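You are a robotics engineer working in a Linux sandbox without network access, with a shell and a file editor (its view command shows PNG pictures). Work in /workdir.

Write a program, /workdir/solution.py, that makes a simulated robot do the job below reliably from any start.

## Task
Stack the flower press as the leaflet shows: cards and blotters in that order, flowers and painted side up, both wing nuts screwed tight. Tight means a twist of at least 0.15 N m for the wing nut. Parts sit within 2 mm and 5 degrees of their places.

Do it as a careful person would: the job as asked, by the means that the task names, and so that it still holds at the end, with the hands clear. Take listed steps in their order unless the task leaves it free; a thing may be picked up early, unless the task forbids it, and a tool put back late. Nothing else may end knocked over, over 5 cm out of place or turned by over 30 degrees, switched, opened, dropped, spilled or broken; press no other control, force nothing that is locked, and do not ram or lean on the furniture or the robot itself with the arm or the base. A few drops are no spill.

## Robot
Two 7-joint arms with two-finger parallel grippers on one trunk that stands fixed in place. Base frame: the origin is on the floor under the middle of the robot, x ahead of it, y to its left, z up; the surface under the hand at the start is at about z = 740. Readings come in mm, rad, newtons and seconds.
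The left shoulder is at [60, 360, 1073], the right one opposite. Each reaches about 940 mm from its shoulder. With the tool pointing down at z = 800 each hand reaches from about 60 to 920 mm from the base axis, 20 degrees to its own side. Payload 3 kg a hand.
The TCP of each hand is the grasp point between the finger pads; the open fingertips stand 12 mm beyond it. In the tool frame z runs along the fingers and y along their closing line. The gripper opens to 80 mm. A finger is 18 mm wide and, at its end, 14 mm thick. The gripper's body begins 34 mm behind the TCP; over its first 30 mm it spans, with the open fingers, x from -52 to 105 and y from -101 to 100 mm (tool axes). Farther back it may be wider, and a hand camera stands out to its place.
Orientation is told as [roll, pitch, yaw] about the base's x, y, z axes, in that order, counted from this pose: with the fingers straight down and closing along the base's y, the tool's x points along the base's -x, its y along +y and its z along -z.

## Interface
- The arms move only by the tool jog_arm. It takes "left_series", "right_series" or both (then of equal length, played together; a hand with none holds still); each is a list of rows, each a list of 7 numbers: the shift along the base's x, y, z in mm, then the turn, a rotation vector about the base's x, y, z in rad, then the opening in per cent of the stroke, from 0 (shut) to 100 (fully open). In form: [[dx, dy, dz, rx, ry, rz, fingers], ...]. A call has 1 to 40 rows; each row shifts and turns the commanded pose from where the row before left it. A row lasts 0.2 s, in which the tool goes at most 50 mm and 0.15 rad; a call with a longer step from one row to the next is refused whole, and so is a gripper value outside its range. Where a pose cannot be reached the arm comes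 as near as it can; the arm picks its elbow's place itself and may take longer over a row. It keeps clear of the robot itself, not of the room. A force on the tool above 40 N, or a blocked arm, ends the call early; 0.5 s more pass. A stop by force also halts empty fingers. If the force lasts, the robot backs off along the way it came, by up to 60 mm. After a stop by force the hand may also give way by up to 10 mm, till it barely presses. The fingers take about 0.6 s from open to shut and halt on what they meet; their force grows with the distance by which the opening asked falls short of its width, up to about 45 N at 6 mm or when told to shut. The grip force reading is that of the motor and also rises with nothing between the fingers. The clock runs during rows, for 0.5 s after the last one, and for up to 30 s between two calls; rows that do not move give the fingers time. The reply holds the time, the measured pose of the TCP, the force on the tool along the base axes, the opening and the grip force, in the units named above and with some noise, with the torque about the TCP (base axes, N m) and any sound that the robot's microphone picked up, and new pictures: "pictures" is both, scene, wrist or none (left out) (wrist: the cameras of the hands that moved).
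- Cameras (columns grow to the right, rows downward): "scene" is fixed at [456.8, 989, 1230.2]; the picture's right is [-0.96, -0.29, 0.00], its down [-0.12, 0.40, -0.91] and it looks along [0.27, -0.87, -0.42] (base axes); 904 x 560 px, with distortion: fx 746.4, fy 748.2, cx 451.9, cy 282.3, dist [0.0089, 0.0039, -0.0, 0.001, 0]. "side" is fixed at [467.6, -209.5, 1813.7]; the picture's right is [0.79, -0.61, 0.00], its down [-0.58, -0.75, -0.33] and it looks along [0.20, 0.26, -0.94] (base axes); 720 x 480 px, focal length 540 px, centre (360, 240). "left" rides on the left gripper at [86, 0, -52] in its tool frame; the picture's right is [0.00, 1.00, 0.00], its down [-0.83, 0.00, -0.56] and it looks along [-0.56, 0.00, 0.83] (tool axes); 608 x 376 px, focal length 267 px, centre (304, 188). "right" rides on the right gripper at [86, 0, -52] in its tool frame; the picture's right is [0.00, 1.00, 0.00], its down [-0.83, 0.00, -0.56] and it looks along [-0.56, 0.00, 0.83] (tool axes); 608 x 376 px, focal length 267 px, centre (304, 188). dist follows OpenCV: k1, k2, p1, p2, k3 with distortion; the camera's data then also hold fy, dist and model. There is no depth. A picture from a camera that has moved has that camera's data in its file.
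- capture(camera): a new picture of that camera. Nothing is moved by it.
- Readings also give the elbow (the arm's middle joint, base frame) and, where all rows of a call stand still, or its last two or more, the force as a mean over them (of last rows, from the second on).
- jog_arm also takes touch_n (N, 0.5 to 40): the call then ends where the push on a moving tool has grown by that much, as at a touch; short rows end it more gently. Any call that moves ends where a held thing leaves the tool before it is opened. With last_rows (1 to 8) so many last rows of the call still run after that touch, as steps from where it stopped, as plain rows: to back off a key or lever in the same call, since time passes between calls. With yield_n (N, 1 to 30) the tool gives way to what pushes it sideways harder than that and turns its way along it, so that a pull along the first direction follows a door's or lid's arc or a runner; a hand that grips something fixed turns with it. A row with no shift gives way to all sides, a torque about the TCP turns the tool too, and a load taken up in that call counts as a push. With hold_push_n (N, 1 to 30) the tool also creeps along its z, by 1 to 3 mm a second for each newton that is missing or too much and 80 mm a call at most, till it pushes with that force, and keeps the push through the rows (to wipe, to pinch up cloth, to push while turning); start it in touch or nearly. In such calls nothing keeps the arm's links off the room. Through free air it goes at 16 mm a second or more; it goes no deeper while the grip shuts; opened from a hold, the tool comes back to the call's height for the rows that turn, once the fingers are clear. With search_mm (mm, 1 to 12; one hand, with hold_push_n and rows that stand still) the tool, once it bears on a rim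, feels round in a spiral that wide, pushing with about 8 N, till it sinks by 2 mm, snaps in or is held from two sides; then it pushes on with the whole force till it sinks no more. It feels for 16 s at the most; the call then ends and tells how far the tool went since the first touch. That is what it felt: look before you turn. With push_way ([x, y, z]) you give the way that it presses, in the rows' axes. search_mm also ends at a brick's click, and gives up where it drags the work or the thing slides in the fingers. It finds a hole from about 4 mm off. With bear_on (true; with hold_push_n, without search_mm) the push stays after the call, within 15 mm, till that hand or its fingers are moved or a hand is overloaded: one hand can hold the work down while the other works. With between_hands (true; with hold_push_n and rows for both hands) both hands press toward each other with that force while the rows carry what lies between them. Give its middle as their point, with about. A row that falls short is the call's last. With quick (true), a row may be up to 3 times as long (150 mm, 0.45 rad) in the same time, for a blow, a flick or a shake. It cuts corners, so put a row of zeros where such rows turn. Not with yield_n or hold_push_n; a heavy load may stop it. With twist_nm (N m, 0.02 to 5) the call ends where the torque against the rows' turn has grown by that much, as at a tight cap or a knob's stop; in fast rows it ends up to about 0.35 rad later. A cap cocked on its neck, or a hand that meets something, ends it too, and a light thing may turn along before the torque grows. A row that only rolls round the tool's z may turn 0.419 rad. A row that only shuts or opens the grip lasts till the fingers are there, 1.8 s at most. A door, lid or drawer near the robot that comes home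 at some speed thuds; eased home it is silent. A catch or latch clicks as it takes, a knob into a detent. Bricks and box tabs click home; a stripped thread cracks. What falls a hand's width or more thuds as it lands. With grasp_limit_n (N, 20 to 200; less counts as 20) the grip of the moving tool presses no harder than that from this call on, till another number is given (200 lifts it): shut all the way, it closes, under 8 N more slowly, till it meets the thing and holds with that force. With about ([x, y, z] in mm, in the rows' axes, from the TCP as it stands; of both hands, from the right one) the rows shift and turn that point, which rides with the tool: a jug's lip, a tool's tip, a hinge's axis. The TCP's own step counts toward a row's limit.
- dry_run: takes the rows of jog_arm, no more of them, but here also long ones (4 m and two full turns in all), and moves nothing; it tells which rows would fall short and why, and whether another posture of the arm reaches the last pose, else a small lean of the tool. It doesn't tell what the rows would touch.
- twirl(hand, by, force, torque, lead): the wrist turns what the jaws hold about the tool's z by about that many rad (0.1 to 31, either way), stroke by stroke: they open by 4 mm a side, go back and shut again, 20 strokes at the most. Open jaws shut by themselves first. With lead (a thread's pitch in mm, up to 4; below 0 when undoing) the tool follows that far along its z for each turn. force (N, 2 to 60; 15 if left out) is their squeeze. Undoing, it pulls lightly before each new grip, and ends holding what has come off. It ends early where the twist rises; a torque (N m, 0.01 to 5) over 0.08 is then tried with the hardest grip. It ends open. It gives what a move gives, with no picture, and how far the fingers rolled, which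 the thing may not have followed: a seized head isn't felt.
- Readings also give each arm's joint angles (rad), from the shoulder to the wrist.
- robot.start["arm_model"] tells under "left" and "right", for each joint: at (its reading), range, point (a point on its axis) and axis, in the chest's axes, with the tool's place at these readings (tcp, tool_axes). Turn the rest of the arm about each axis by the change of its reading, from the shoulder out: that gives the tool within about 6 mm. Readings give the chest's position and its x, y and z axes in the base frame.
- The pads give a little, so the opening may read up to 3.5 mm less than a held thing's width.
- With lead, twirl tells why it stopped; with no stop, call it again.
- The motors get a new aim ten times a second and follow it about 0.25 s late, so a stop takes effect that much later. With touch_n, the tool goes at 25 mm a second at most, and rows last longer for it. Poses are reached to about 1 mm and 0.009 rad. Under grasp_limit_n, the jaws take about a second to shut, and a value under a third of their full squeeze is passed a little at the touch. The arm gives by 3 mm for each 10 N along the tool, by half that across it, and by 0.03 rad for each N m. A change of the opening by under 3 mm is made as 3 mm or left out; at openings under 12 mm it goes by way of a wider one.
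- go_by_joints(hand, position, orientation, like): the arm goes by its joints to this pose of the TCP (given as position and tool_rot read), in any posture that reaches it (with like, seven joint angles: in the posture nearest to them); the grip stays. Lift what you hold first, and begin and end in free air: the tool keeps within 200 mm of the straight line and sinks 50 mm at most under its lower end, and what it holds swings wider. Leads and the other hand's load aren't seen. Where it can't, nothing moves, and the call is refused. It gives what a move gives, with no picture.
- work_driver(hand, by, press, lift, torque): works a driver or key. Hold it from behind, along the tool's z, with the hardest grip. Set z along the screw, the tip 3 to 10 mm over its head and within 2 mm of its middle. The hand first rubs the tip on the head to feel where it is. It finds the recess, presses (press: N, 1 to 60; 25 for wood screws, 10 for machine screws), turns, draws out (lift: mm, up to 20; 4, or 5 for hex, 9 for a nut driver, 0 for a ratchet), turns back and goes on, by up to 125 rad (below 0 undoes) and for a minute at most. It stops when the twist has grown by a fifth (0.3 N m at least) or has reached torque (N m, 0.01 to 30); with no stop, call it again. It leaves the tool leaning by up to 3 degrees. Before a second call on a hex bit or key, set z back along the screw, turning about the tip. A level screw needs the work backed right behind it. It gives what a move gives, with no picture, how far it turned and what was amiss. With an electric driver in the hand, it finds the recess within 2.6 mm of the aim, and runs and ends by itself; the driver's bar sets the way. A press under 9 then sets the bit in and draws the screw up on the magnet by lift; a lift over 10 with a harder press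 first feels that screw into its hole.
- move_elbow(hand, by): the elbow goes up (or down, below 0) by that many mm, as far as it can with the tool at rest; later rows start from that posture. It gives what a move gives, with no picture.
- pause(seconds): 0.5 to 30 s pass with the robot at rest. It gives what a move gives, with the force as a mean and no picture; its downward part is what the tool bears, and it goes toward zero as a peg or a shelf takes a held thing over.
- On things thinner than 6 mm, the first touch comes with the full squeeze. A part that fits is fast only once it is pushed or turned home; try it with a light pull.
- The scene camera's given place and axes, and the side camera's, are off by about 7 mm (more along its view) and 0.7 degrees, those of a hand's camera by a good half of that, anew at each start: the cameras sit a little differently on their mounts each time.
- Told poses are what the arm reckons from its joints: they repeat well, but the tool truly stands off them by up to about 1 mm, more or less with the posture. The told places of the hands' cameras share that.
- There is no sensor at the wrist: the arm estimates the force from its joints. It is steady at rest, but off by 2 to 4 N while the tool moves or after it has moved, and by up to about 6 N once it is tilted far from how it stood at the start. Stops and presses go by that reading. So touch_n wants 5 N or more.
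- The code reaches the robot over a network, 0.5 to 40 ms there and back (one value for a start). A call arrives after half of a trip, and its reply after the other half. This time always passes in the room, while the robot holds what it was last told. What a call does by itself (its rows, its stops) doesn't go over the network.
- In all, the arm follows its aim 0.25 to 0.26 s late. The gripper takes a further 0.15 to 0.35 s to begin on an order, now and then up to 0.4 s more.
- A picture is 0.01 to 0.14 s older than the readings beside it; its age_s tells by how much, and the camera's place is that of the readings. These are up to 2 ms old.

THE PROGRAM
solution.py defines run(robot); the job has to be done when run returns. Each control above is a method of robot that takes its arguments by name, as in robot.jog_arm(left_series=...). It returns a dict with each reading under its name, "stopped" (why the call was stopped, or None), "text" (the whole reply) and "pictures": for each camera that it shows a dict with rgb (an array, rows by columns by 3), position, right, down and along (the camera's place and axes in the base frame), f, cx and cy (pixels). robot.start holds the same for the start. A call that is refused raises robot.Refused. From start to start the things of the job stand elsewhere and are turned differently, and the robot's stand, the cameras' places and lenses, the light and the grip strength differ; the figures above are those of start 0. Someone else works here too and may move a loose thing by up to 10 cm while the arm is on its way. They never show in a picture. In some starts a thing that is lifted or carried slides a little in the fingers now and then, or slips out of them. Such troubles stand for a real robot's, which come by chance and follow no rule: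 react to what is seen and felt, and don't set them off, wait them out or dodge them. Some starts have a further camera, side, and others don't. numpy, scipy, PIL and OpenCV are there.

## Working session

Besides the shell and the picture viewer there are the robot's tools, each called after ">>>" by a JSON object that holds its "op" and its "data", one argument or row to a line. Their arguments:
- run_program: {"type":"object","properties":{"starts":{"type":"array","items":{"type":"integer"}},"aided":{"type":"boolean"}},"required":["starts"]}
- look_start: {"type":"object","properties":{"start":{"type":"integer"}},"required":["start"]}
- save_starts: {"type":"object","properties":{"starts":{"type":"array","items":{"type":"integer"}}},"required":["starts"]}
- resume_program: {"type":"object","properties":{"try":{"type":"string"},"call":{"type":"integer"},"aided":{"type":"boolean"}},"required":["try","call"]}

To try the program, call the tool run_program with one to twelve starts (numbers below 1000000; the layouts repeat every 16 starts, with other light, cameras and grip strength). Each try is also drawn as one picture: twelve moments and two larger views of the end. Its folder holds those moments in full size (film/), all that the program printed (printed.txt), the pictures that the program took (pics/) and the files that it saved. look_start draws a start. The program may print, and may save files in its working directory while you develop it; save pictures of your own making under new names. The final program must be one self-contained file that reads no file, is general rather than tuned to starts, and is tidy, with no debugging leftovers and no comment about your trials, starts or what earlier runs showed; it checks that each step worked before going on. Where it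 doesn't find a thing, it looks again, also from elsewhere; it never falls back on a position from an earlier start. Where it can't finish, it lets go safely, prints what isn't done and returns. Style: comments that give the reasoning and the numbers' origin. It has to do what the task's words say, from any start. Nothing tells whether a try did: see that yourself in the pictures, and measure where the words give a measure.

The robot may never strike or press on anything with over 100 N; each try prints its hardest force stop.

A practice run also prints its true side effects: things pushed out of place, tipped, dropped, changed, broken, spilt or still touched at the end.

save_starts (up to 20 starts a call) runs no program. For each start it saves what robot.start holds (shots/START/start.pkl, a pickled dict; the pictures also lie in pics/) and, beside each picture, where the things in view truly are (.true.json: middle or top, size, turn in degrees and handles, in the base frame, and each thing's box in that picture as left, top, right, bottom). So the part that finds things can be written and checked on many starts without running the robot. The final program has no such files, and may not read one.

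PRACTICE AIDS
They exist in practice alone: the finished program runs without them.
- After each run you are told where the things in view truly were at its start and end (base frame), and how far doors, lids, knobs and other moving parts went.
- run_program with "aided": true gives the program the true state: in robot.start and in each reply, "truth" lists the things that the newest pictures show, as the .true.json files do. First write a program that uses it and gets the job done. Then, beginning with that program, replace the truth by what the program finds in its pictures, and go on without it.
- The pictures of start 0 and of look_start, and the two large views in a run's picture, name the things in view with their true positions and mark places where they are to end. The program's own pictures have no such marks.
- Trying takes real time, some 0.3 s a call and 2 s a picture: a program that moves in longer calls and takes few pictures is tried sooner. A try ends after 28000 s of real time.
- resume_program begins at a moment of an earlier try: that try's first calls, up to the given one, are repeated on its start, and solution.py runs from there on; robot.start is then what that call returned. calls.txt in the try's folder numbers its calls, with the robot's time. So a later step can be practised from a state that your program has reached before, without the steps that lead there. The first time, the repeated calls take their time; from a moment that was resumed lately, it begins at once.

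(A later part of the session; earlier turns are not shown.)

```bash
cd /workdir && cat src/b_vision.py
```

```text
# ------------------------------------------------------------------- pictures

def sample(image, uv, outside=None):
    """The image's values at the places uv, an array of rows x columns x 2."""
    border = cv2.BORDER_REPLICATE if outside is None else cv2.BORDER_CONSTANT
    return cv2.remap(image, uv.astype(np.float32), None, cv2.INTER_LINEAR,
                     borderMode=border, borderValue=outside or 0)


def fill(mask, uv, value):
    """Paint the convex hull of the points uv, to a sixteenth of a pixel."""
    hull = cv2.convexHull(np.round(np.clip(uv, -2000, 4000) * 16).astype(np.int32))
    cv2.fillConvexPoly(mask, hull, value, shift=4)


class View:
    """A hand camera's picture, with the hand's pose when it was taken."""

    def __init__(self, arm, picture):
        self.arm, self.hand, self.opening = arm, arm.pose, arm.width
        self.focal = picture["f"]
        self.centre = np.array([picture["cx"], picture["cy"]]) - 0.5  # in pixel indices
        self.rgb = cv2.GaussianBlur(picture["rgb"].astype(np.float32), (0, 0), 0.7)

    @property
    def eye(self):
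        return self.hand @ self.arm.mount

    def project(self, points, eye=None):
        seen = into(self.eye if eye is None else eye, points)
        return seen[..., :2] / np.maximum(seen[..., 2:], 1.0) * self.focal + self.centre

    def unproject(self, uv, z):
        """The point at height z that is seen at uv."""
        ray = self.eye[:3, :3] @ np.r_[(np.asarray(uv) - self.centre) / self.focal, 1.0]
        return self.eye[:3, 3] + ray * (z - self.eye[2, 3]) / min(ray[2], -1e-3)

    @cached_property
    def clear(self):
        """1 where the picture shows the room, 0 on the fingers and at its rim."""
        mask = np.zeros(self.rgb.shape[:2], np.uint8)
        mask[2:-2, 2:-2] = 1
        half = self.opening / 2
        finger = np.r_[box((-12, 12), (half - 1, half + 18), (-14, 14)),
                       box((-14, 14), (half + 8, half + 32), (30,))]
        for side in (1, -1):
            fill(mask, self.project(apply(self.hand, finger * (1, side, 1))), 0)
        return mask.astype(np.float32)

    @cached_property
    def tone(self):
        """Each pixel's log(R/G), log(G/B) and log(G), less the table's."""
        red, green, blue = np.moveaxis(np.log(self.rgb + 4), 2, 0)
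        tone = np.dstack([red - green, green - blue, green])
        pixels = tone[::4, ::4][self.clear[::4, ::4] > 0]
        pixels = pixels[pixels[:, 2] > np.percentile(pixels[:, 2], 25)]
        # The table is the commonest hue near a warm white: a mean shift finds it.
        white = np.array([0.04, 0.12])
        for spread in (0.10, 0.07, 0.05, 0.04, 0.04, 0.04):
            weight = np.exp(-0.5 * ((pixels[:, :2] - white) ** 2).sum(1) / spread ** 2) + 1e-12
            white = weight @ pixels[:, :2] / weight.sum()
        bright = np.percentile(pixels[weight > 0.3 * weight.max(), 2], 75)
        return tone - np.float32([*white, bright])

    def likeness(self, colour):
        """From 0 to 1, how well each pixel has that colour."""
        low, high = np.float32(COLOURS[colour]).T
        inside = np.minimum(self.tone - low, high - self.tone) / np.float32([0.05, 0.06, 0.15])
        return np.clip(inside.min(2) + 0.5, 0, 1)

    def edges(self, points, tangents, reach):
        """Look up to reach pixels to either side of an outline for its edge.

        Gives where the edge is seen, the outline's normal there, and whether
        an edge was seen at all.  Of two edges the nearer one is favoured.
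        """
        uv = self.project(points)
        along = self.project(points + 0.1 * tangents) - uv
        along /= np.linalg.norm(along, axis=1, keepdims=True) + 1e-9
        normal = along[:, ::-1] * (1, -1)
        steps = np.arange(-reach - 1, reach + 1.01, 0.5)
        lines = uv[:, None] + normal[:, None] * steps[:, None]
        profile = sum(sample(self.rgb, lines + k * along[:, None]) for k in (-1, 0, 1)) / 3
        slope = np.linalg.norm(profile[:, 2:] - profile[:, :-2], axis=2)
        steps = steps[1:-1]
        best = (slope * np.exp(-0.5 * (steps / reach) ** 2)).argmax(1).clip(1, len(steps) - 2)
        before, peak, after = (slope[np.arange(len(uv)), best + k] for k in (-1, 0, 1))
        vertex = (before - after) / np.minimum(before - 2 * peak + after, -1e-3)
        found = uv + normal * (steps[best] + 0.25 * vertex.clip(-2, 2))[:, None]
        return found, normal, peak > 4  # the grain alone gives slopes of 1 to 3

    def shows(self, points):
        return sample(self.clear, self.project(points)[None], outside=0.0)[0] > 0.99


class Plan:
    """A rectangle of a level plane, seen from above as rows (x) and columns (y)."""

    def __init__(self, x, y, half_x, half_y, cell):
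        self.cell, self.corner = cell, np.array([x - half_x, y - half_y])
        steps = [np.arange(0, 2 * half + cell, cell) for half in (half_x, half_y)]
        self.xy = np.stack(np.meshgrid(*steps, indexing="ij"), 2) + self.corner

    def of(self, view, image, z, unseen):
        """What the image shows at height z; the value unseen where it shows nothing."""
        uv = view.project(np.dstack([self.xy, np.full(self.xy.shape[:2], z)]))
        seen = sample(view.clear, uv, outside=0.0)
        return sample(image, uv) * seen + np.float32(unseen) * (1 - seen)

    def index(self, points):
        """Column and row of points of the base frame."""
        return ((points[..., :2] - self.corner) / self.cell)[..., ::-1]

    def match(self, image, pattern, size, yaws, least):
        """Places (score, x, y, yaw), best first, where the image is like the pattern.

        pattern(u, v) gives where the colour should be and where it shouldn't;
        the score is the colour's share in the first less that in the second.
        """
        steps = np.arange(-(size // self.cell), size // self.cell + 1) * self.cell
        x, y = np.meshgrid(steps, steps, indexing="ij")
        best, turn = np.full(image.shape, -1.0, np.float32), np.zeros(image.shape)
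        for yaw in yaws:
            on, off = pattern(x * np.cos(yaw) + y * np.sin(yaw), y * np.cos(yaw) - x * np.sin(yaw))
            score = cv2.filter2D(image, -1, np.float32(on / on.sum() - off / off.sum()))
            turn[score > best] = yaw
            best = np.maximum(best, score)
        peaks = (best >= cv2.dilate(best, np.ones((21, 21)))) & (best > least)
        return sorted(((best[i, j], *self.xy[i, j], turn[i, j]) for i, j in np.argwhere(peaks)),
                      reverse=True)


def whole_table():
    """All that the hands can reach, and the leaflet behind it."""
    return Plan(700, 160, 360, 600, 3.0)


def around(pose):
    return Plan(*pose[:2, 3], 160, 160, 2.0)


# ------------------------------------------------------- finding things by colour

def spot_boards(view, board, z, plan, yaws=np.radians(np.arange(0, 180, 3))):
    """(score, pose), best first, of rectangles of the board's size and colour.

    Only a band on either side of the rim counts, so the flowers don't.
    """
    def rim(u, v):
        out = np.maximum(abs(u) - board.length / 2, abs(v) - board.width / 2)
        return (-9 < out) & (out < -1), (2 < out) & (out < 8)

    image = plan.of(view, view.likeness(board.colour), z, unseen=0.4)
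    return [(score, pose_at(x, y, z, yaw))
            for score, x, y, yaw in plan.match(image, rim, 116, yaws, least=0.4)]


def spot_leaflet(view, top_boards):
    """The middle of the leaflet's lower edge, x pointing into it; None if it isn't seen."""
    def drawings(u, v):
        bars = (abs(u) < 10) & (abs(v[..., None] - DRAWINGS_AT).min(-1) < 40)
        return bars, (abs(u) > 30) & (abs(u) < 45) & (abs(v) < 190)

    green = view.likeness("green")
    for pose in top_boards:  # as green as its drawings
        fill(green, view.project(apply(pose, box((-120, 120), (-48, 48), (0,)))), 0)
    plan = whole_table()
    image = plan.of(view, green, TABLE + DRAWINGS_HEIGHT, unseen=0.0)
    image[plan.xy[..., 0] < view.eye[0, 3] + 120] = 0  # the fern is green, too
    for _, x, y, yaw in plan.match(image, drawings, 200, np.radians(np.arange(-26, 27, 2)), least=0.2):
        return pose_at(x, y, TABLE, yaw) @ pose_at(-DRAWINGS_HEIGHT * LEAFLET_LEAN)
    return None


def spot_nuts(view, z=TABLE):
    """(score, pose), best first, of brass spots as big as a nut standing at height z."""
    count, labels, stats, middles = cv2.connectedComponentsWithStats(
        np.uint8(view.likeness("brass") * view.clear > 0.5))
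    found = []
    for k in range(1, count):
        point = view.unproject(middles[k], z + 9)
        scale = into(view.eye, point)[2] / view.focal  # mm per pixel
        area, span = stats[k, cv2.CC_STAT_AREA] * scale ** 2, stats[k, 2:4].max() * scale
        if 90 < area < 800 and span < 60:  # a nut's outline holds 250 to 450 mm2
            found.append((view.tone[labels == k, 1].mean(), pose_at(*point[:2], z)))
    return sorted(found, key=lambda spot: -spot[0])


# ------------------------------------------------- measuring things by outline

# How far a guess may be off, in a part's x, y, z, yaw, pitch and roll.
LYING = np.array([4, 4, 1.0, 0.04, 0.004, 0.004])    # level, at a known height
ANYHOW = np.array([6, 6, 8.0, 0.06, 0.08, 0.04])     # after a fall
IN_HAND = np.array([4, 0.6, 3.0, 0.01, 0.06, 0.01])  # the jaws leave only x, z and pitch free


def board_outline(board):
    """The edges of a board's top face that stand out against what lies below."""
    half_x, half_y = board.length / 2, board.width / 2
    z = -0.7 if board.thick > 5 else 0.0  # the wooden boards' edges are eased

    def outline(eye):
        rows = []
        for side in (1, -1):
            if eye[1] * side < half_y + 4:  # else the side face shows beside the edge
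                rows += [(x, side * half_y, z, 1, 0, 0) for x in np.linspace(-90, 90, 30)]
            if eye[0] * side < half_x + 4:
                rows += [(side * half_x, y, z, 0, 1, 0) for y in np.linspace(-22, 22, 12)]
            for x, y, _ in () if board is BASE else circle(1.0, 0.0):
                hole = np.array([side * BOLT_X, 0.0])
                if (hole - eye[:2]) @ (x, y) * board.thick < 0.15 * eye[2]:  # no inner wall
                    rows.append((hole[0] + HOLE_R * x, HOLE_R * y, 0, -y, x, 0))
        return np.array(rows, float)
    return outline


def bolt_outline(shaft):
    """A bolt's outline from its tip down by shaft mm, with the flat inside its chamfer."""
    def outline(eye):
        away = np.arctan2(-eye[1], -eye[0])
        rows = []
        if np.hypot(*eye[:2]) < eye[2]:  # seen from the side, the flat is too thin to tell
            rows += [(1.95 * x, 1.95 * y, 0, -y, x, 0) for x, y, _ in circle(1.0, 0.0)]
        radius = BOLT_R - 0.15  # the thread's valleys make it look that much thinner
        for angle in away + np.linspace(-1.4, 1.4, 13):
            x, y = np.cos(angle), np.sin(angle)
            rows.append((radius * x, radius * y, -1, -y, x, 0))
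        for angle in (away - np.pi / 2, away + np.pi / 2):
            rows += [(radius * np.cos(angle), radius * np.sin(angle), -z, 0, 0, 1)
                     for z in np.linspace(2, shaft, 8)]
        return np.array(rows, float)
    return outline


def trace(view, outline, pose, reach):
    """The outline's points in view, where their edges are seen, and how many are in view."""
    rows = outline(into(pose, view.eye[:3, 3]))
    rows = rows[view.shows(apply(pose, rows[:, :3]))]
    if len(rows) < 8:
        return np.empty((0, 3)), np.empty((0, 2)), np.empty((0, 2)), 1
    found, normal, seen = view.edges(apply(pose, rows[:, :3]), rows[:, 3:] @ pose[:3, :3].T, reach)
    return rows[seen, :3], found[seen], normal[seen], len(rows)


def misfit(view, traced, pose, eye=None):
    """How many pixels each traced edge lies off the outline at this pose."""
    points, found, normal, _ = traced
    return ((view.project(apply(pose, points), eye) - found) * normal).sum(1)


def fit_outline(view, outline, guess, spread, reaches=(10, 6, 4, 2.5, 2)):
    """The pose near guess that puts the outline on the picture's edges, and its quality.

    spread tells how far the guess may be off in its x, y, z, yaw, pitch and
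    roll.  The quality is the share of the outline that has an edge within a
    pixel: near 1 for a true fit, under a half for a false one.
    """
    step = np.zeros(6)
    for reach in reaches:
        traced = trace(view, outline, guess @ pose_at(*step * spread), reach)
        step = least_squares(
            lambda s: np.r_[misfit(view, traced, guess @ pose_at(*s * spread)), 0.5 * s],
            step, loss="soft_l1", f_scale=max(0.4, reach / 6), max_nfev=20).x
    pose = guess @ pose_at(*step * spread)
    traced = trace(view, outline, pose, 3)
    return pose, (abs(misfit(view, traced, pose)) < 1).sum() / traced[3]


def scan_bolt(view, guess, shaft, reach_x, reach_y):
    """The place of a bolt's tip within reach of the pose guess, by its sharpest outline."""
    rows = bolt_outline(shaft)(into(guess, view.eye[:3, 3]))
    shifts = box(*(np.arange(-reach, reach + 0.05, 0.1) for reach in (reach_x, reach_y)), (0,))
    points = apply(guess, rows[:, :3] + shifts[:, None])
    uv = view.project(points)
    along = view.project(points + 0.1 * rows[:, 3:] @ guess[:3, :3].T) - uv
    normal = along[..., ::-1] * (1, -1) / (np.linalg.norm(along, axis=2, keepdims=True) + 1e-9)
    slope = np.linalg.norm(sample(view.rgb, uv + normal) - sample(view.rgb, uv - normal), axis=2)
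    score = (np.sqrt(slope) * sample(view.clear, uv, outside=0.0)).sum(1)
    return apply(guess, shifts[score.argmax()])


def has_colour(view, board, pose):
    """Whether the board's border, which is free of flowers, has its colour at this pose."""
    border = apply(pose, box(np.linspace(-90, 90, 19), (4 - board.width / 2, board.width / 2 - 4), (0,)))
    border = border[view.shows(border)]
    return len(border) > 10 and sample(view.likeness(board.colour), view.project(border)[None]).mean() > 0.3


def measure_board(view, board, guess):
    """The pose of a board that lies within 45 mm of guess, and the quality of the fit."""
    def fits(z, spread, reaches):
        spots = spot_boards(view, board, z, around(guess),
                            yaw_of(guess) + np.radians(np.arange(-16, 17, 2)))
        starts = [pose for _, pose in spots if apart(pose, guess) < 45][:2] + [at_height(guess, z)]
        found = [fit_outline(view, board_outline(board), start, spread, reaches) for start in starts]
        return [fit for fit in found if has_colour(view, board, fit[0])]

    found = fits(guess[2, 3], LYING, (8, 5, 3, 2, 2))
    if all(quality < 0.85 for _, quality in found):  # perhaps it lies higher, lower or aslant
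        for z in TABLE + np.array([5, 20, 35, 50, 62]):
            found += [(pose, quality - 0.05) for pose, quality in fits(z, ANYHOW, (24, 16, 10, 6, 4, 2.5, 2))]
    return max(found, key=lambda fit: fit[1], default=(guess, 0.0))


def measure_held(view, board, held):
    """A board's pose in the hand, from its long edges and the hole under the camera."""
    fits = [fit_outline(view, board_outline(board), view.hand @ held @ pose_at(slide), IN_HAND,
                        (22, 14, 8, 4, 2.5, 2)) for slide in (0, 5, -5, 10)]
    pose, quality = max(fits, key=lambda fit: fit[1])
    if quality < 0.75:
        raise Mishap("it can't be measured in the hand")
    return np.linalg.inv(view.hand) @ pose


def locate_bolts(view, top, board):
    """The pose midway between the bolts' tips, given that of the board they stand in.

    The camera is over the near bolt.  The far one shows only from the side,
    about as surely as its hole tells where it is, so the two are averaged.
    """
    holes = [level(top, BOLT_TOP) @ pose_at(end * BOLT_X) for end in (-1, 1)]
    shaft = min(BOLT_TOP - top[2, 3] - 2, 25)
    near, far = scan_bolt(view, holes[0], shaft, 1.2, 1.2), holes[1][:3, 3]
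    if board is not BASE:
        far = (far + scan_bolt(view, holes[1], shaft, 0.0, 1.2)) / 2
    return pose_at(*near, np.arctan2(*(far - near)[1::-1])) @ pose_at(BOLT_X)


def redness(view, pose):
    """How red a wooden rectangle is for its yellowness: 0.4 for the base, 0.6 for a card."""
    points = apply(pose, box(np.linspace(-65, 65, 14), np.linspace(-18, 18, 7), (0,)))
    tone = np.median(sample(view.tone, view.project(points)[None])[0], axis=0)
    return tone[0] / max(tone[1], 0.1)


NUT_PIECES = [np.r_[circle(8.8, 0.0), circle(8.8, 2.5)], np.r_[circle(5.9, 2.0), circle(5.9, 11.0)]]
NUT_PIECES += [np.array([(side * r, y, z) for r, z in WING for y in (-1.5, 1.5)]) for side in (1, -1)]


def fit_nut(view, guesses, spread):
    """The pose near one of the guesses whose silhouette covers the brass best.

    Also gives the overlap of the two over their union, over 0.85 for a true fit.
    """
    middle = apply(guesses[0], (0, 0, 9))
    half = int(34 * view.focal / max(into(view.eye, middle)[2], 60))
    corner = np.round(view.project(middle)) - half
    window = np.dstack(np.meshgrid(*[np.arange(2 * half)] * 2)) + corner
    seen = sample(view.clear, window, outside=0.0)
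    # Shade makes brass darker but no paler, so only the hue counts here.
    yellow = sample(view.tone[..., 1].copy(), window)
    peak = np.percentile(yellow, 96)
    brass = np.clip((yellow / max(peak, 0.9) - 0.3) / 0.3, 0, 1) * seen

    def silhouette(pose):
        mask = np.zeros((6 * half, 6 * half), np.uint8)  # drawn three times as fine
        for piece in NUT_PIECES:
            fill(mask, (view.project(apply(pose, piece)) - corner) * 3 + 1, 255)
        return cv2.resize(mask, seen.shape, interpolation=cv2.INTER_AREA) / 255 * seen

    def overlap(pose):
        drawn = silhouette(pose)
        return np.minimum(drawn, brass).sum() / (np.maximum(drawn, brass).sum() + 1e-6)

    # A drawn silhouette changes in jumps, so trial steps serve better than slopes.
    def polish(guess):
        step, best = np.zeros(6), overlap(guess)
        for size in (0.6, 0.3, 0.15, 0.07, 0.03):
            for _ in range(6):
                before = best
                for axis in np.flatnonzero(spread):
                    for sign in (1, -1):
                        trial = step + sign * size * np.eye(6)[axis] * spread
                        score = overlap(guess @ pose_at(*trial))
                        if score > best:
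                            step, best = trial, score
                if best == before:
                    break
        return guess @ pose_at(*step), best

    return max(map(polish, sorted(guesses, key=overlap)[-3:]), key=lambda fit: fit[1])


def measure_nut(view, guess):
    """The pose of an upright nut near guess, whichever way its wings point, and the overlap."""
    return fit_nut(view, [guess @ pose_at(yaw=yaw) for yaw in np.arange(12) * np.pi / 12],
                   np.array([5, 5, 0, 0.4, 0, 0]))


def calibrate(arm, views, board, poses):
    """Correct the camera's mount so that all views show the board in one place.

    poses are the board's as fitted in each view alone.  The board is known to
    lie level on the rails, which fixes the camera's height.  Gives the median
    misfit in pixels.
    """
    outline, told = board_outline(board), arm.mount
    guess = level(poses[0], RAILS + board.thick)
    # The mount may be 4 mm and 0.01 rad off, more along its view; the board anywhere.
    spread = np.array([4, 4, 6, 0.01, 0.01, 0.01, 50, 50, 0.1, 0.5, 0.001, 0.001])
    step = np.zeros(12)

    def unpack(s):
        return told @ pose_at(*(s * spread)[:6]), guess @ pose_at(*(s * spread)[6:])

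    def misfits(s):
        mount, pose = unpack(s)
        return np.concatenate([misfit(view, traced, pose, view.hand @ mount)
                               for view, traced in zip(views, traces)] + [0.3 * s])

    for reach in (3, 10, 6, 3, 2):
        traces = [trace(view, outline, pose, reach) for view, pose in zip(views, poses)]
        step = least_squares(misfits, step, loss="soft_l1", f_scale=max(0.4, reach / 8)).x
        arm.mount, pose = unpack(step)
        poses = [pose] * len(views)
    return max(np.median(abs(misfit(view, traced, pose))) for view, traced in zip(views, traces))
```

```bash
cd /workdir && cat src/c_arm.py && cat src/e_nuts.py
```

```text
# ------------------------------------------------------------------- the arms

TIPS = 12.0         # the fingertips stand this far below the TCP
TRAVEL_Z = 835.0    # here they pass 6 mm over a nut that sits on top of a bolt
ROW_S = 0.2
# With the tool upright the arm is stretched out when its wrist, 210 mm above
# the TCP, is about 805 mm from the shoulder; some bend is kept for steadiness.
REACH = 790.0
# The hand as boxes (lowest corner, highest corner): its body, and its camera.
HAND_BOXES = (((-45, -103, 33), (54, 103, 130)), ((-108, -40, 39), (-45, 40, 130)))


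class Arm:
    """One arm with its hand and camera.  replies[-1] is the robot's latest reply."""

    def __init__(self, robot, replies, side):
        self.robot, self.replies, self.side = robot, replies, side
        self.sign = 1 if side == "left" else -1
        self.shoulder = np.array([60.0, 360.0 * self.sign, 1073.0])
        self.opening = self.width  # as last asked; 0 while gripping
        picture, eye = robot.start["pictures"][side], np.eye(4)
        axes = np.array([picture["right"], picture["down"], picture["along"]]).T
        eye[:3, :3], eye[:3, 3] = Rotation.from_matrix(axes).as_matrix(), picture["position"]
        self.mount = np.linalg.inv(self.pose) @ eye

    def read(self, name):
        return self.replies[-1][f"{self.side}_{name}"]

    @property
    def pose(self):
        return pose_at(*self.read("position"), *self.read("tool_rot")[::-1])

    @property
    def width(self):
        return self.read("grip_width")

    @property
    def twist(self):
        return self.read("wrist_torque")[2]

    # What the arm can do where.

    def bearing(self, pose):
        return np.arctan2(pose[1, 3] - self.shoulder[1], pose[0, 3] - self.shoulder[0])

    def mid_yaw(self, pose):
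        """The yaw at which the wrist is in the middle of its range of 2 x 164 degrees."""
        return self.bearing(pose) - self.sign * np.pi / 4

    def handy(self, pose):
        """Of a part's two poses, the one that the wrist takes more easily."""
        return facing(pose, self.mid_yaw(pose))

    def stretch(self, pose):
        return np.linalg.norm(apply(pose, (0, 0, 210)) - self.shoulder)

    def reaches(self, pose, spare=0.0):
        return (self.stretch(pose) + spare <= REACH
                and abs(wrap(yaw_of(pose) - self.mid_yaw(pose))) < np.radians(156))

    def pulled_in(self, pose):
        """The pose, drawn level toward the shoulder till it is within reach."""
        bearing = self.bearing(pose)
        while self.stretch(pose) > REACH:
            pose = shifted(pose, -5 * np.cos(bearing), -5 * np.sin(bearing))
        return pose

    # Moving.

    def jog(self, rows, **options):
        """Play rows of (shift, turn) with the present opening.  Says why they stopped early."""
        series = [[*map(float, row), min(self.opening / 0.8, 100.0)] for row in rows]
        for first in range(0, len(series), 40):
            reply = self.robot.jog_arm(**{f"{self.side}_series": series[first:first + 40]}, **options)
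            self.replies[:] = [reply]
            if reply["stopped"]:
                if "left the tool" in reply["stopped"]:
                    raise Mishap("it slipped out of the fingers")
                return reply["stopped"]
        return None

    def rows_to(self, target, speed, spin=0.7):
        """Straight rows from the measured pose to target, the yaw going by the wrist's middle."""
        ends = []
        for pose in (self.pose, target):
            yaw = self.mid_yaw(pose) + wrap(yaw_of(pose) - self.mid_yaw(pose))
            lean = Rotation.from_matrix(pose[:3, :3] @ pose_at(yaw=-yaw)[:3, :3]).as_rotvec()
            ends.append(np.r_[pose[:3, 3], lean, yaw])
        way = ends[1] - ends[0]
        turn = np.linalg.norm(way[3:6]) + abs(way[6])
        count = int(max(np.linalg.norm(way[:3]) / speed, turn / spin) / ROW_S) + 1
        path = np.linspace(*ends, count + 1)
        turns = Rotation.from_rotvec(path[:, 3:6]) * Rotation.from_rotvec(path[:, 6:] * (0, 0, 1))
        return np.c_[np.diff(path[:, :3], axis=0), (turns[1:] * turns[:-1].inv()).as_rotvec()]

    def off(self, target):
        """How far the hand is from target; a turn counts as at 80 mm from the TCP."""
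        error = np.linalg.inv(self.pose) @ target
        return max(np.linalg.norm(error[:3, 3]), 80 * Rotation.from_matrix(error[:3, :3]).magnitude())

    def go(self, target, speed=220.0, within=3.0):
        """Go through free air and come to rest there.

        An arm may fall short without saying so, and lands about 1 mm off
        anyway, so the readings are checked and the rest is made up.
        """
        for _ in range(4):
            stopped = self.jog(np.r_[self.rows_to(target, speed), np.zeros((1, 6))])
            if stopped:
                raise Mishap(f"the {self.side} arm was stopped: {stopped}")
            if self.off(target) < within:
                return
        if self.off(target) > 3.0:
            raise Mishap(f"the {self.side} arm can't get there")

    def roll_back(self, target):
        """Turn counter-clockwise on the spot to target's yaw; a plain roll may go twice as fast."""
        angle = (yaw_of(target) - yaw_of(self.pose) + 1) % (2 * np.pi) - 1
        count = int(abs(angle) / 0.3) + 1
        self.jog([(0, 0, 0, 0, 0, angle / count)] * count)

    def feel(self, target, speed=12.0, force=6.0):
        """Go slowly toward target; says whether something was touched on the way."""
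        return bool(self.jog(self.rows_to(target, speed), touch_n=force))

    def grip(self, force):
        self.opening = 0.0
        self.jog(np.zeros((3, 6)), grasp_limit_n=force)

    def open(self, opening):
        self.opening = min(opening, 80.0)
        self.jog(np.zeros((3, 6)))

    def rise(self, z=TRAVEL_Z, speed=100.0):
        if self.pose[2, 3] < z - 3:
            self.go(at_height(self.pose, z), speed)

    def look(self):
        return View(self, self.robot.capture(camera=self.side)["pictures"][self.side])


def hand_points(pose):
    """Points on the underside of the hand's body and camera."""
    return apply(pose, np.concatenate([
        box(np.linspace(low[0], high[0], 5), np.linspace(low[1], high[1], 9), (low[2], low[2] + 30))
        for low, high in HAND_BOXES]))


def hand_gap(pose, points):
    """How far the hand's body and camera stay from the points; 0 if they meet one."""
    local = into(pose, points)
    return min(np.linalg.norm(local - local.clip(low, high), axis=1).min() for low, high in HAND_BOXES)


def finger_points(pose, opening):
    """Points under both fingertips, which are 18 mm wide and 14 mm thick."""
    across = opening / 2 + np.array([0, 7, 14])
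    return apply(pose, box((-9, 0, 9), np.r_[across, -across], (-TIPS,)))


    # ---- the wing nuts

    def loose_nuts(self, spots):
        """Of brass spots, best first, those that are on the table and not part of something."""
        kept = []
        for pose in spots:
            painted = any((abs(into(sheet, pose[:3, 3])[:2]) < (100, 30)).all() for _, sheet in self.sheets)
            if self.on_table(pose) and not painted and all(apart(pose, other) > 25 for other in kept):
                kept.append(pose)
        return kept

    def find_nut(self, end):
        """A loose nut's pose and a view of the table round it."""
        self.nuts.sort(key=lambda nut: apart(nut, self.bolt(end)))
        places = [(*nut[:2, 3], 930) for nut in self.nuts] + [(650, y, 1030) for y in (50, 300, -200)]
        for x, y, z in places:
            view = self.look_down(self.nearest_arm(pose_at(x, y)), min(x - 30, 760), y, z)
            found = []
            for floor in (TABLE, self.stack_top):  # a nut may have fallen on the top board
                for guess in self.loose_nuts(pose for _, pose in spot_nuts(view, floor)):
                    on_press = (abs(into(self.press, guess[:3, 3])[:2]) < (100, 28)).all()
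                    if on_press == (floor > TABLE) and not self.is_fitted(view, guess):
                        found.append(measure_nut(view, guess))
            found = [pose for pose, overlap in found if overlap > 0.62]
            if found:
                return min(found, key=lambda nut: apart(nut, pose_at(x, y))), view
        raise Mishap("no loose wing nut is to be seen")

    def is_fitted(self, view, spot):
        """Whether a brass spot is one of the nuts that are on their bolts already."""
        seen = view.unproject(view.project(apply(spot, (0, 0, 9))), self.stack_top + 9)
        return any(np.linalg.norm(seen[:2] - self.bolt(end)[:2, 3]) < 16 for end in self.tight)

    def nut_grasps(self, nut, arms, turns=(0,), leans=(0,)):
        """(arm, hand pose) for all grasps of the nut that are in reach and hit nothing."""
        for lean in np.radians(leans):
            for turn in np.radians(turns):
                for arm in arms:
                    ahead = arm.handy(level(nut) @ pose_at(yaw=turn))
                    for hand in (ahead, ahead @ pose_at(yaw=np.pi)):
                        hand = hand @ pose_at(z=NUT_GRIP + 4 * abs(lean), pitch=lean)
                        if arm.reaches(hand) and self.hand_fits(hand):
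                            yield arm, hand

    def take_nut(self, arm, nut, hand, opening):
        """Look at the nut from just above the grasp, correct the grasp by that, and grip."""
        grasp = np.linalg.inv(nut) @ hand
        self.use(arm)
        arm.opening = 60.0
        self.travel(arm, at_height(hand, TRAVEL_Z))
        arm.go(shifted(hand, z=36) if self.hand_fits(shifted(hand, z=36)) else arm.pose, 120)
        seen, overlap = fit_nut(arm.look(), [nut], np.array([3, 3, 0, 0.2, 0, 0]))
        if overlap < 0.7 or apart(seen, nut) > 6:
            raise Mishap("the nut is not where it was")
        hand = seen @ grasp
        arm.opening = opening
        arm.go(shifted(hand, z=18), 60, within=0.3)
        arm.feel(shifted(arm.pose, z=-18), speed=20)
        arm.grip(30)
        if not 8 < arm.width < 37:
            raise Mishap("the fingers missed the nut")

    def fetch_nut(self, nut, view, arms):
        """Shift a nut that can't be taken squarely where it is to a place where it can."""
        room_at = self.free_room(view, [apply(nut, circle(30, 0))])
        # The closing pads swing wings that are up to 30 degrees off into line; at 90 they pinch their tips.
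        grasps = self.nut_grasps(nut, sorted(self.arms, key=lambda arm: arm.stretch(nut)),
                                 (0, 15, -15, 90, 30, -30), (0, 8, -8, 16, 22, 28, 32))
        arm, hand = next(((arm, hand) for arm, hand in grasps
                          if nut[2, 3] > TABLE or room_at(finger_points(hand, 42)) > 0), (None, None))
        if arm is None:
            raise Mishap("there is no room to take the nut")
        self.take_nut(arm, nut, hand, 42.0)
        hand = arm.pose
        wings = yaw_of(hand) + (np.pi / 2 if arm.width > 22 else 0)
        steps = np.arange(-300, 301, 15.0)
        for shift in sorted(box(steps, steps, (TABLE - nut[2, 3],)), key=np.linalg.norm):
            place, there = pose_at(*(nut[:3, 3] + shift), wings), shifted(hand, *shift)
            if (room_at(place[None, :3, 3]) > 38 and arm.reaches(there) and self.hand_fits(there)
                    and all(any(self.nut_grasps(shifted(place, x, y), arms))
                            for x, y in ((12, 12), (12, -12), (-12, 12), (-12, -12)))):
                break
        else:
            raise Mishap("there is no free place for the nut")
        way = np.linspace(nut[:3, 3], place[:3, 3], 20)
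        skim = room_at(way) > 25 and all(self.hand_fits(shifted(hand, *(point - way[0]))) for point in way)
        high = hand[2, 3] + 5 if skim else TRAVEL_Z
        arm.go(at_height(hand, high), 60)
        arm.go(at_height(there, high), 80)
        arm.go(shifted(there, z=5), 60)
        arm.feel(there, speed=8)
        arm.open(NUT_OPENING)
        arm.rise()
        self.nuts = [other for other in self.nuts if apart(other, nut) > 30] + [place]

    def fit_wing_nut(self, end):
        arm = self.nearest_arm(self.bolt(end))
        self.measure_press(arm)
        if not self.turned:
            arms = [arm for arm in self.arms if arm.stretch(self.bolt(end)) < REACH - 20] or [arm]
            for _ in range(3):
                nut, view = self.find_nut(end)
                room_at = self.free_room(view, [apply(nut, circle(30, 0))])
                grasp = next((grasp for grasp in self.nut_grasps(nut, sorted(arms, key=lambda arm: arm.stretch(nut)))
                              if nut[2, 3] > TABLE or room_at(finger_points(grasp[1], 24)) > 0), None)
                if grasp:
                    break
                self.fetch_nut(nut, view, arms)
            else:
                raise Mishap("the nut can't be taken squarely")
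            arm = grasp[0]
            self.take_nut(arm, nut, grasp[1], 24.0)
            self.start_nut(arm, end, nut)
            self.nuts = [other for other in self.nuts if apart(other, nut) > 30]
        self.screw_down(arm, end)

    def start_nut(self, arm, end, origin):
        """Set the nut in hand on the bolt's tip and give it its first half turn."""
        taken = arm.pose
        nominal = pose_at(z=-NUT_GRIP)
        in_hand = np.array([2, 0, 2, 0, 0.12, 0])
        before = np.linalg.inv(taken) @ fit_nut(arm.look(), [taken @ nominal], in_hand)[0]
        bolt = self.bolt(end)
        # From this yaw both wrists can turn half round; the look is across the arm, so it needs no more reach.
        over = pose_at(*bolt[:3, 3], arm.bearing(bolt) + np.pi / 2)
        try:
            arm.rise(speed=60)
            self.travel(arm, at_height(over, TRAVEL_Z) @ pose_at(-arm.mount[0, 3] - 15), 150)
        except Mishap:
            self.nuts.append(level(arm.pose, TABLE))
            raise
        view = arm.look()
        over[:3, 3] = scan_bolt(view, over, 7, 3.0, 3.0)
        after = np.linalg.inv(view.hand) @ fit_nut(view, [view.hand @ before], in_hand)[0]
        held = after @ np.linalg.inv(before) @ nominal
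        print("  nut in hand", before[:3, 3].round(1), after[:3, 3].round(1), np.degrees([tilt_of(before), tilt_of(after)]).round(1), "tip", into(bolt, over[:3, 3]).round(1))
        held = nominal
        # The jaws centre the nut sideways, so it is likelier to be off along the wings.
        for x, y in ((0, 0), (1.4, 0), (-1.4, 0), (0, 1.3), (0, -1.3), (2.8, 0), (-2.8, 0),
                     (1.4, 1.3), (1.4, -1.3), (-1.4, 1.3), (-1.4, -1.3)):
            hand = over @ pose_at(x, y) @ np.linalg.inv(held)
            arm.go(shifted(hand, z=3), 60, within=0.3)
            arm.feel(shifted(arm.pose, z=-9.5), speed=5, force=5)
            print("  nut try", x, y, "sunk %.1f" % (hand[2, 3] - arm.pose[2, 3]))
            if hand[2, 3] - arm.pose[2, 3] > 2.4:  # the bore takes the tip 4 mm deep; a miss stays on top
                break
        else:
            self.travel(arm, at_height(taken, TRAVEL_Z))
            arm.go(shifted(taken, z=8), 80)
            arm.feel(taken)
            arm.open(NUT_OPENING)
            raise Mishap("the nut doesn't go on the bolt")
        self.turn_nut(arm, np.pi, 0.2, push=6)
        arm.open(NUT_OPENING)

    def turn_nut(self, arm, angle, step, push, **options):
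        """Turn clockwise, pushing down.  Says whether the twist stopped it."""
        count, start = int(np.ceil(angle / step)), yaw_of(arm.pose)
        stopped = arm.jog([(0, 0, 0, 0, 0, -angle / count)] * count, hold_push_n=push, **options)
        self.turned += (start - yaw_of(arm.pose) + 0.1) % (2 * np.pi) - 0.1
        return bool(stopped)

    def nut_on_bolt(self, arm, end):
        """The pose of the nut on this bolt, or None."""
        bolt = self.bolt(end)
        arm.opening = 60.0
        self.travel(arm, pose_at(*bolt[:2, 3], TRAVEL_Z, arm.bearing(bolt) - np.pi / 2) @ pose_at(50))
        nut, overlap = measure_nut(arm.look(), at_height(bolt, self.nut_foot))
        print("  on bolt", into(bolt, nut[:3, 3]).round(1), "%.2f" % overlap, "turned %.1f" % (self.turned / np.pi))
        return nut if overlap > 0.7 and apart(nut, bolt) < 6 else None

    @property
    def nut_foot(self):
        """A nut catches 6 turns, of 1 mm each, over the finished stack."""
        return self.stack_top + max(6.0 - self.turned / (2 * np.pi), 0.0)

    def screw_down(self, arm, end):
        """Run the nut down in half turns and tighten it.

        Nothing holds the press but its friction on the table, so near the seat
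        the hand bears down with 26 N, which holds 0.6 N m, and turns in short
        steps.  The arm's twist reading has an offset that changes with the
        posture; the true twist is what goes away when the fingers open.
        """
        self.use(arm)
        nut = self.nut_on_bolt(arm, end)
        if nut is None:
            self.turned = 0.0
            self.nuts.append(level(self.bolt(end), TABLE))
            raise Mishap("the nut has not stayed on the bolt")
        middle, wings = arm.bearing(nut), yaw_of(nut)
        while self.turned < 18 * np.pi:
            # The wrist turns from 90 degrees left of the bearing to 90 degrees right of it.
            ahead = (wings - middle + np.radians(70)) % np.pi - np.radians(70)
            hand = pose_at(*nut[:2, 3], self.nut_foot + NUT_GRIP, middle + ahead)
            arm.opening = NUT_OPENING
            if apart(arm.pose, hand) > 10:
                arm.go(at_height(hand, TRAVEL_Z))
            else:
                arm.roll_back(hand)
            arm.go(hand, 60, within=0.7)
            near_seat = self.turned > 8.3 * np.pi
            arm.grip(200 if near_seat else 30)
            if abs(arm.width - 11.2) > 3:
                raise Mishap("the fingers missed the nut's boss")
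            angle, resisted = ahead + np.pi / 2, False
            if near_seat:
                least, count = arm.twist, int(np.ceil(angle / 0.45))
                for _ in range(count):
                    resisted = self.turn_nut(arm, angle / count, 0.08, push=26, twist_nm=0.4)
                    least = min(least, arm.twist)
                    print("    %.2f tw %.2f F %s z %.1f w %.1f" % (self.turned / np.pi, arm.twist, arm.read("contact_force"), arm.pose[2, 3], arm.width), resisted)
                    if resisted or arm.twist - least > 0.3:
                        break
            else:
                self.turn_nut(arm, angle, 0.2, push=6)
            loaded, wings = arm.twist, yaw_of(arm.pose)
            arm.open(NUT_OPENING)
            print("  stroke %.2f" % (self.turned / np.pi), "twist %.2f" % (loaded - arm.twist), arm.pose[:3, 3].round(1))
            if near_seat and loaded - arm.twist > 0.27:
                arm.rise()
                return
        raise Trouble("a wing nut turns without getting tight")

    def leave(self):
        """Let go of whatever is held and take both hands away from the table."""
        if self.busy is not None:
            if self.busy.opening == 0:
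                self.let_go()
            self.park(self.busy)


def run(robot):
    job = Job(robot)
    try:
        job.run()
        print("The press is stacked and both wing nuts are tight.")
    except (Trouble, Mishap, robot.Refused) as why:
        left = [board.name for board in ORDER[len(job.stack) - 1:]] + ["wing nut"] * (2 - len(job.tight))
        print(f"Stopped: {why}.  Not done: {', '.join(left)}.")
    try:
        job.leave()
    except (Mishap, robot.Refused) as why:
        print(f"The hand could not be taken away: {why}.")
```

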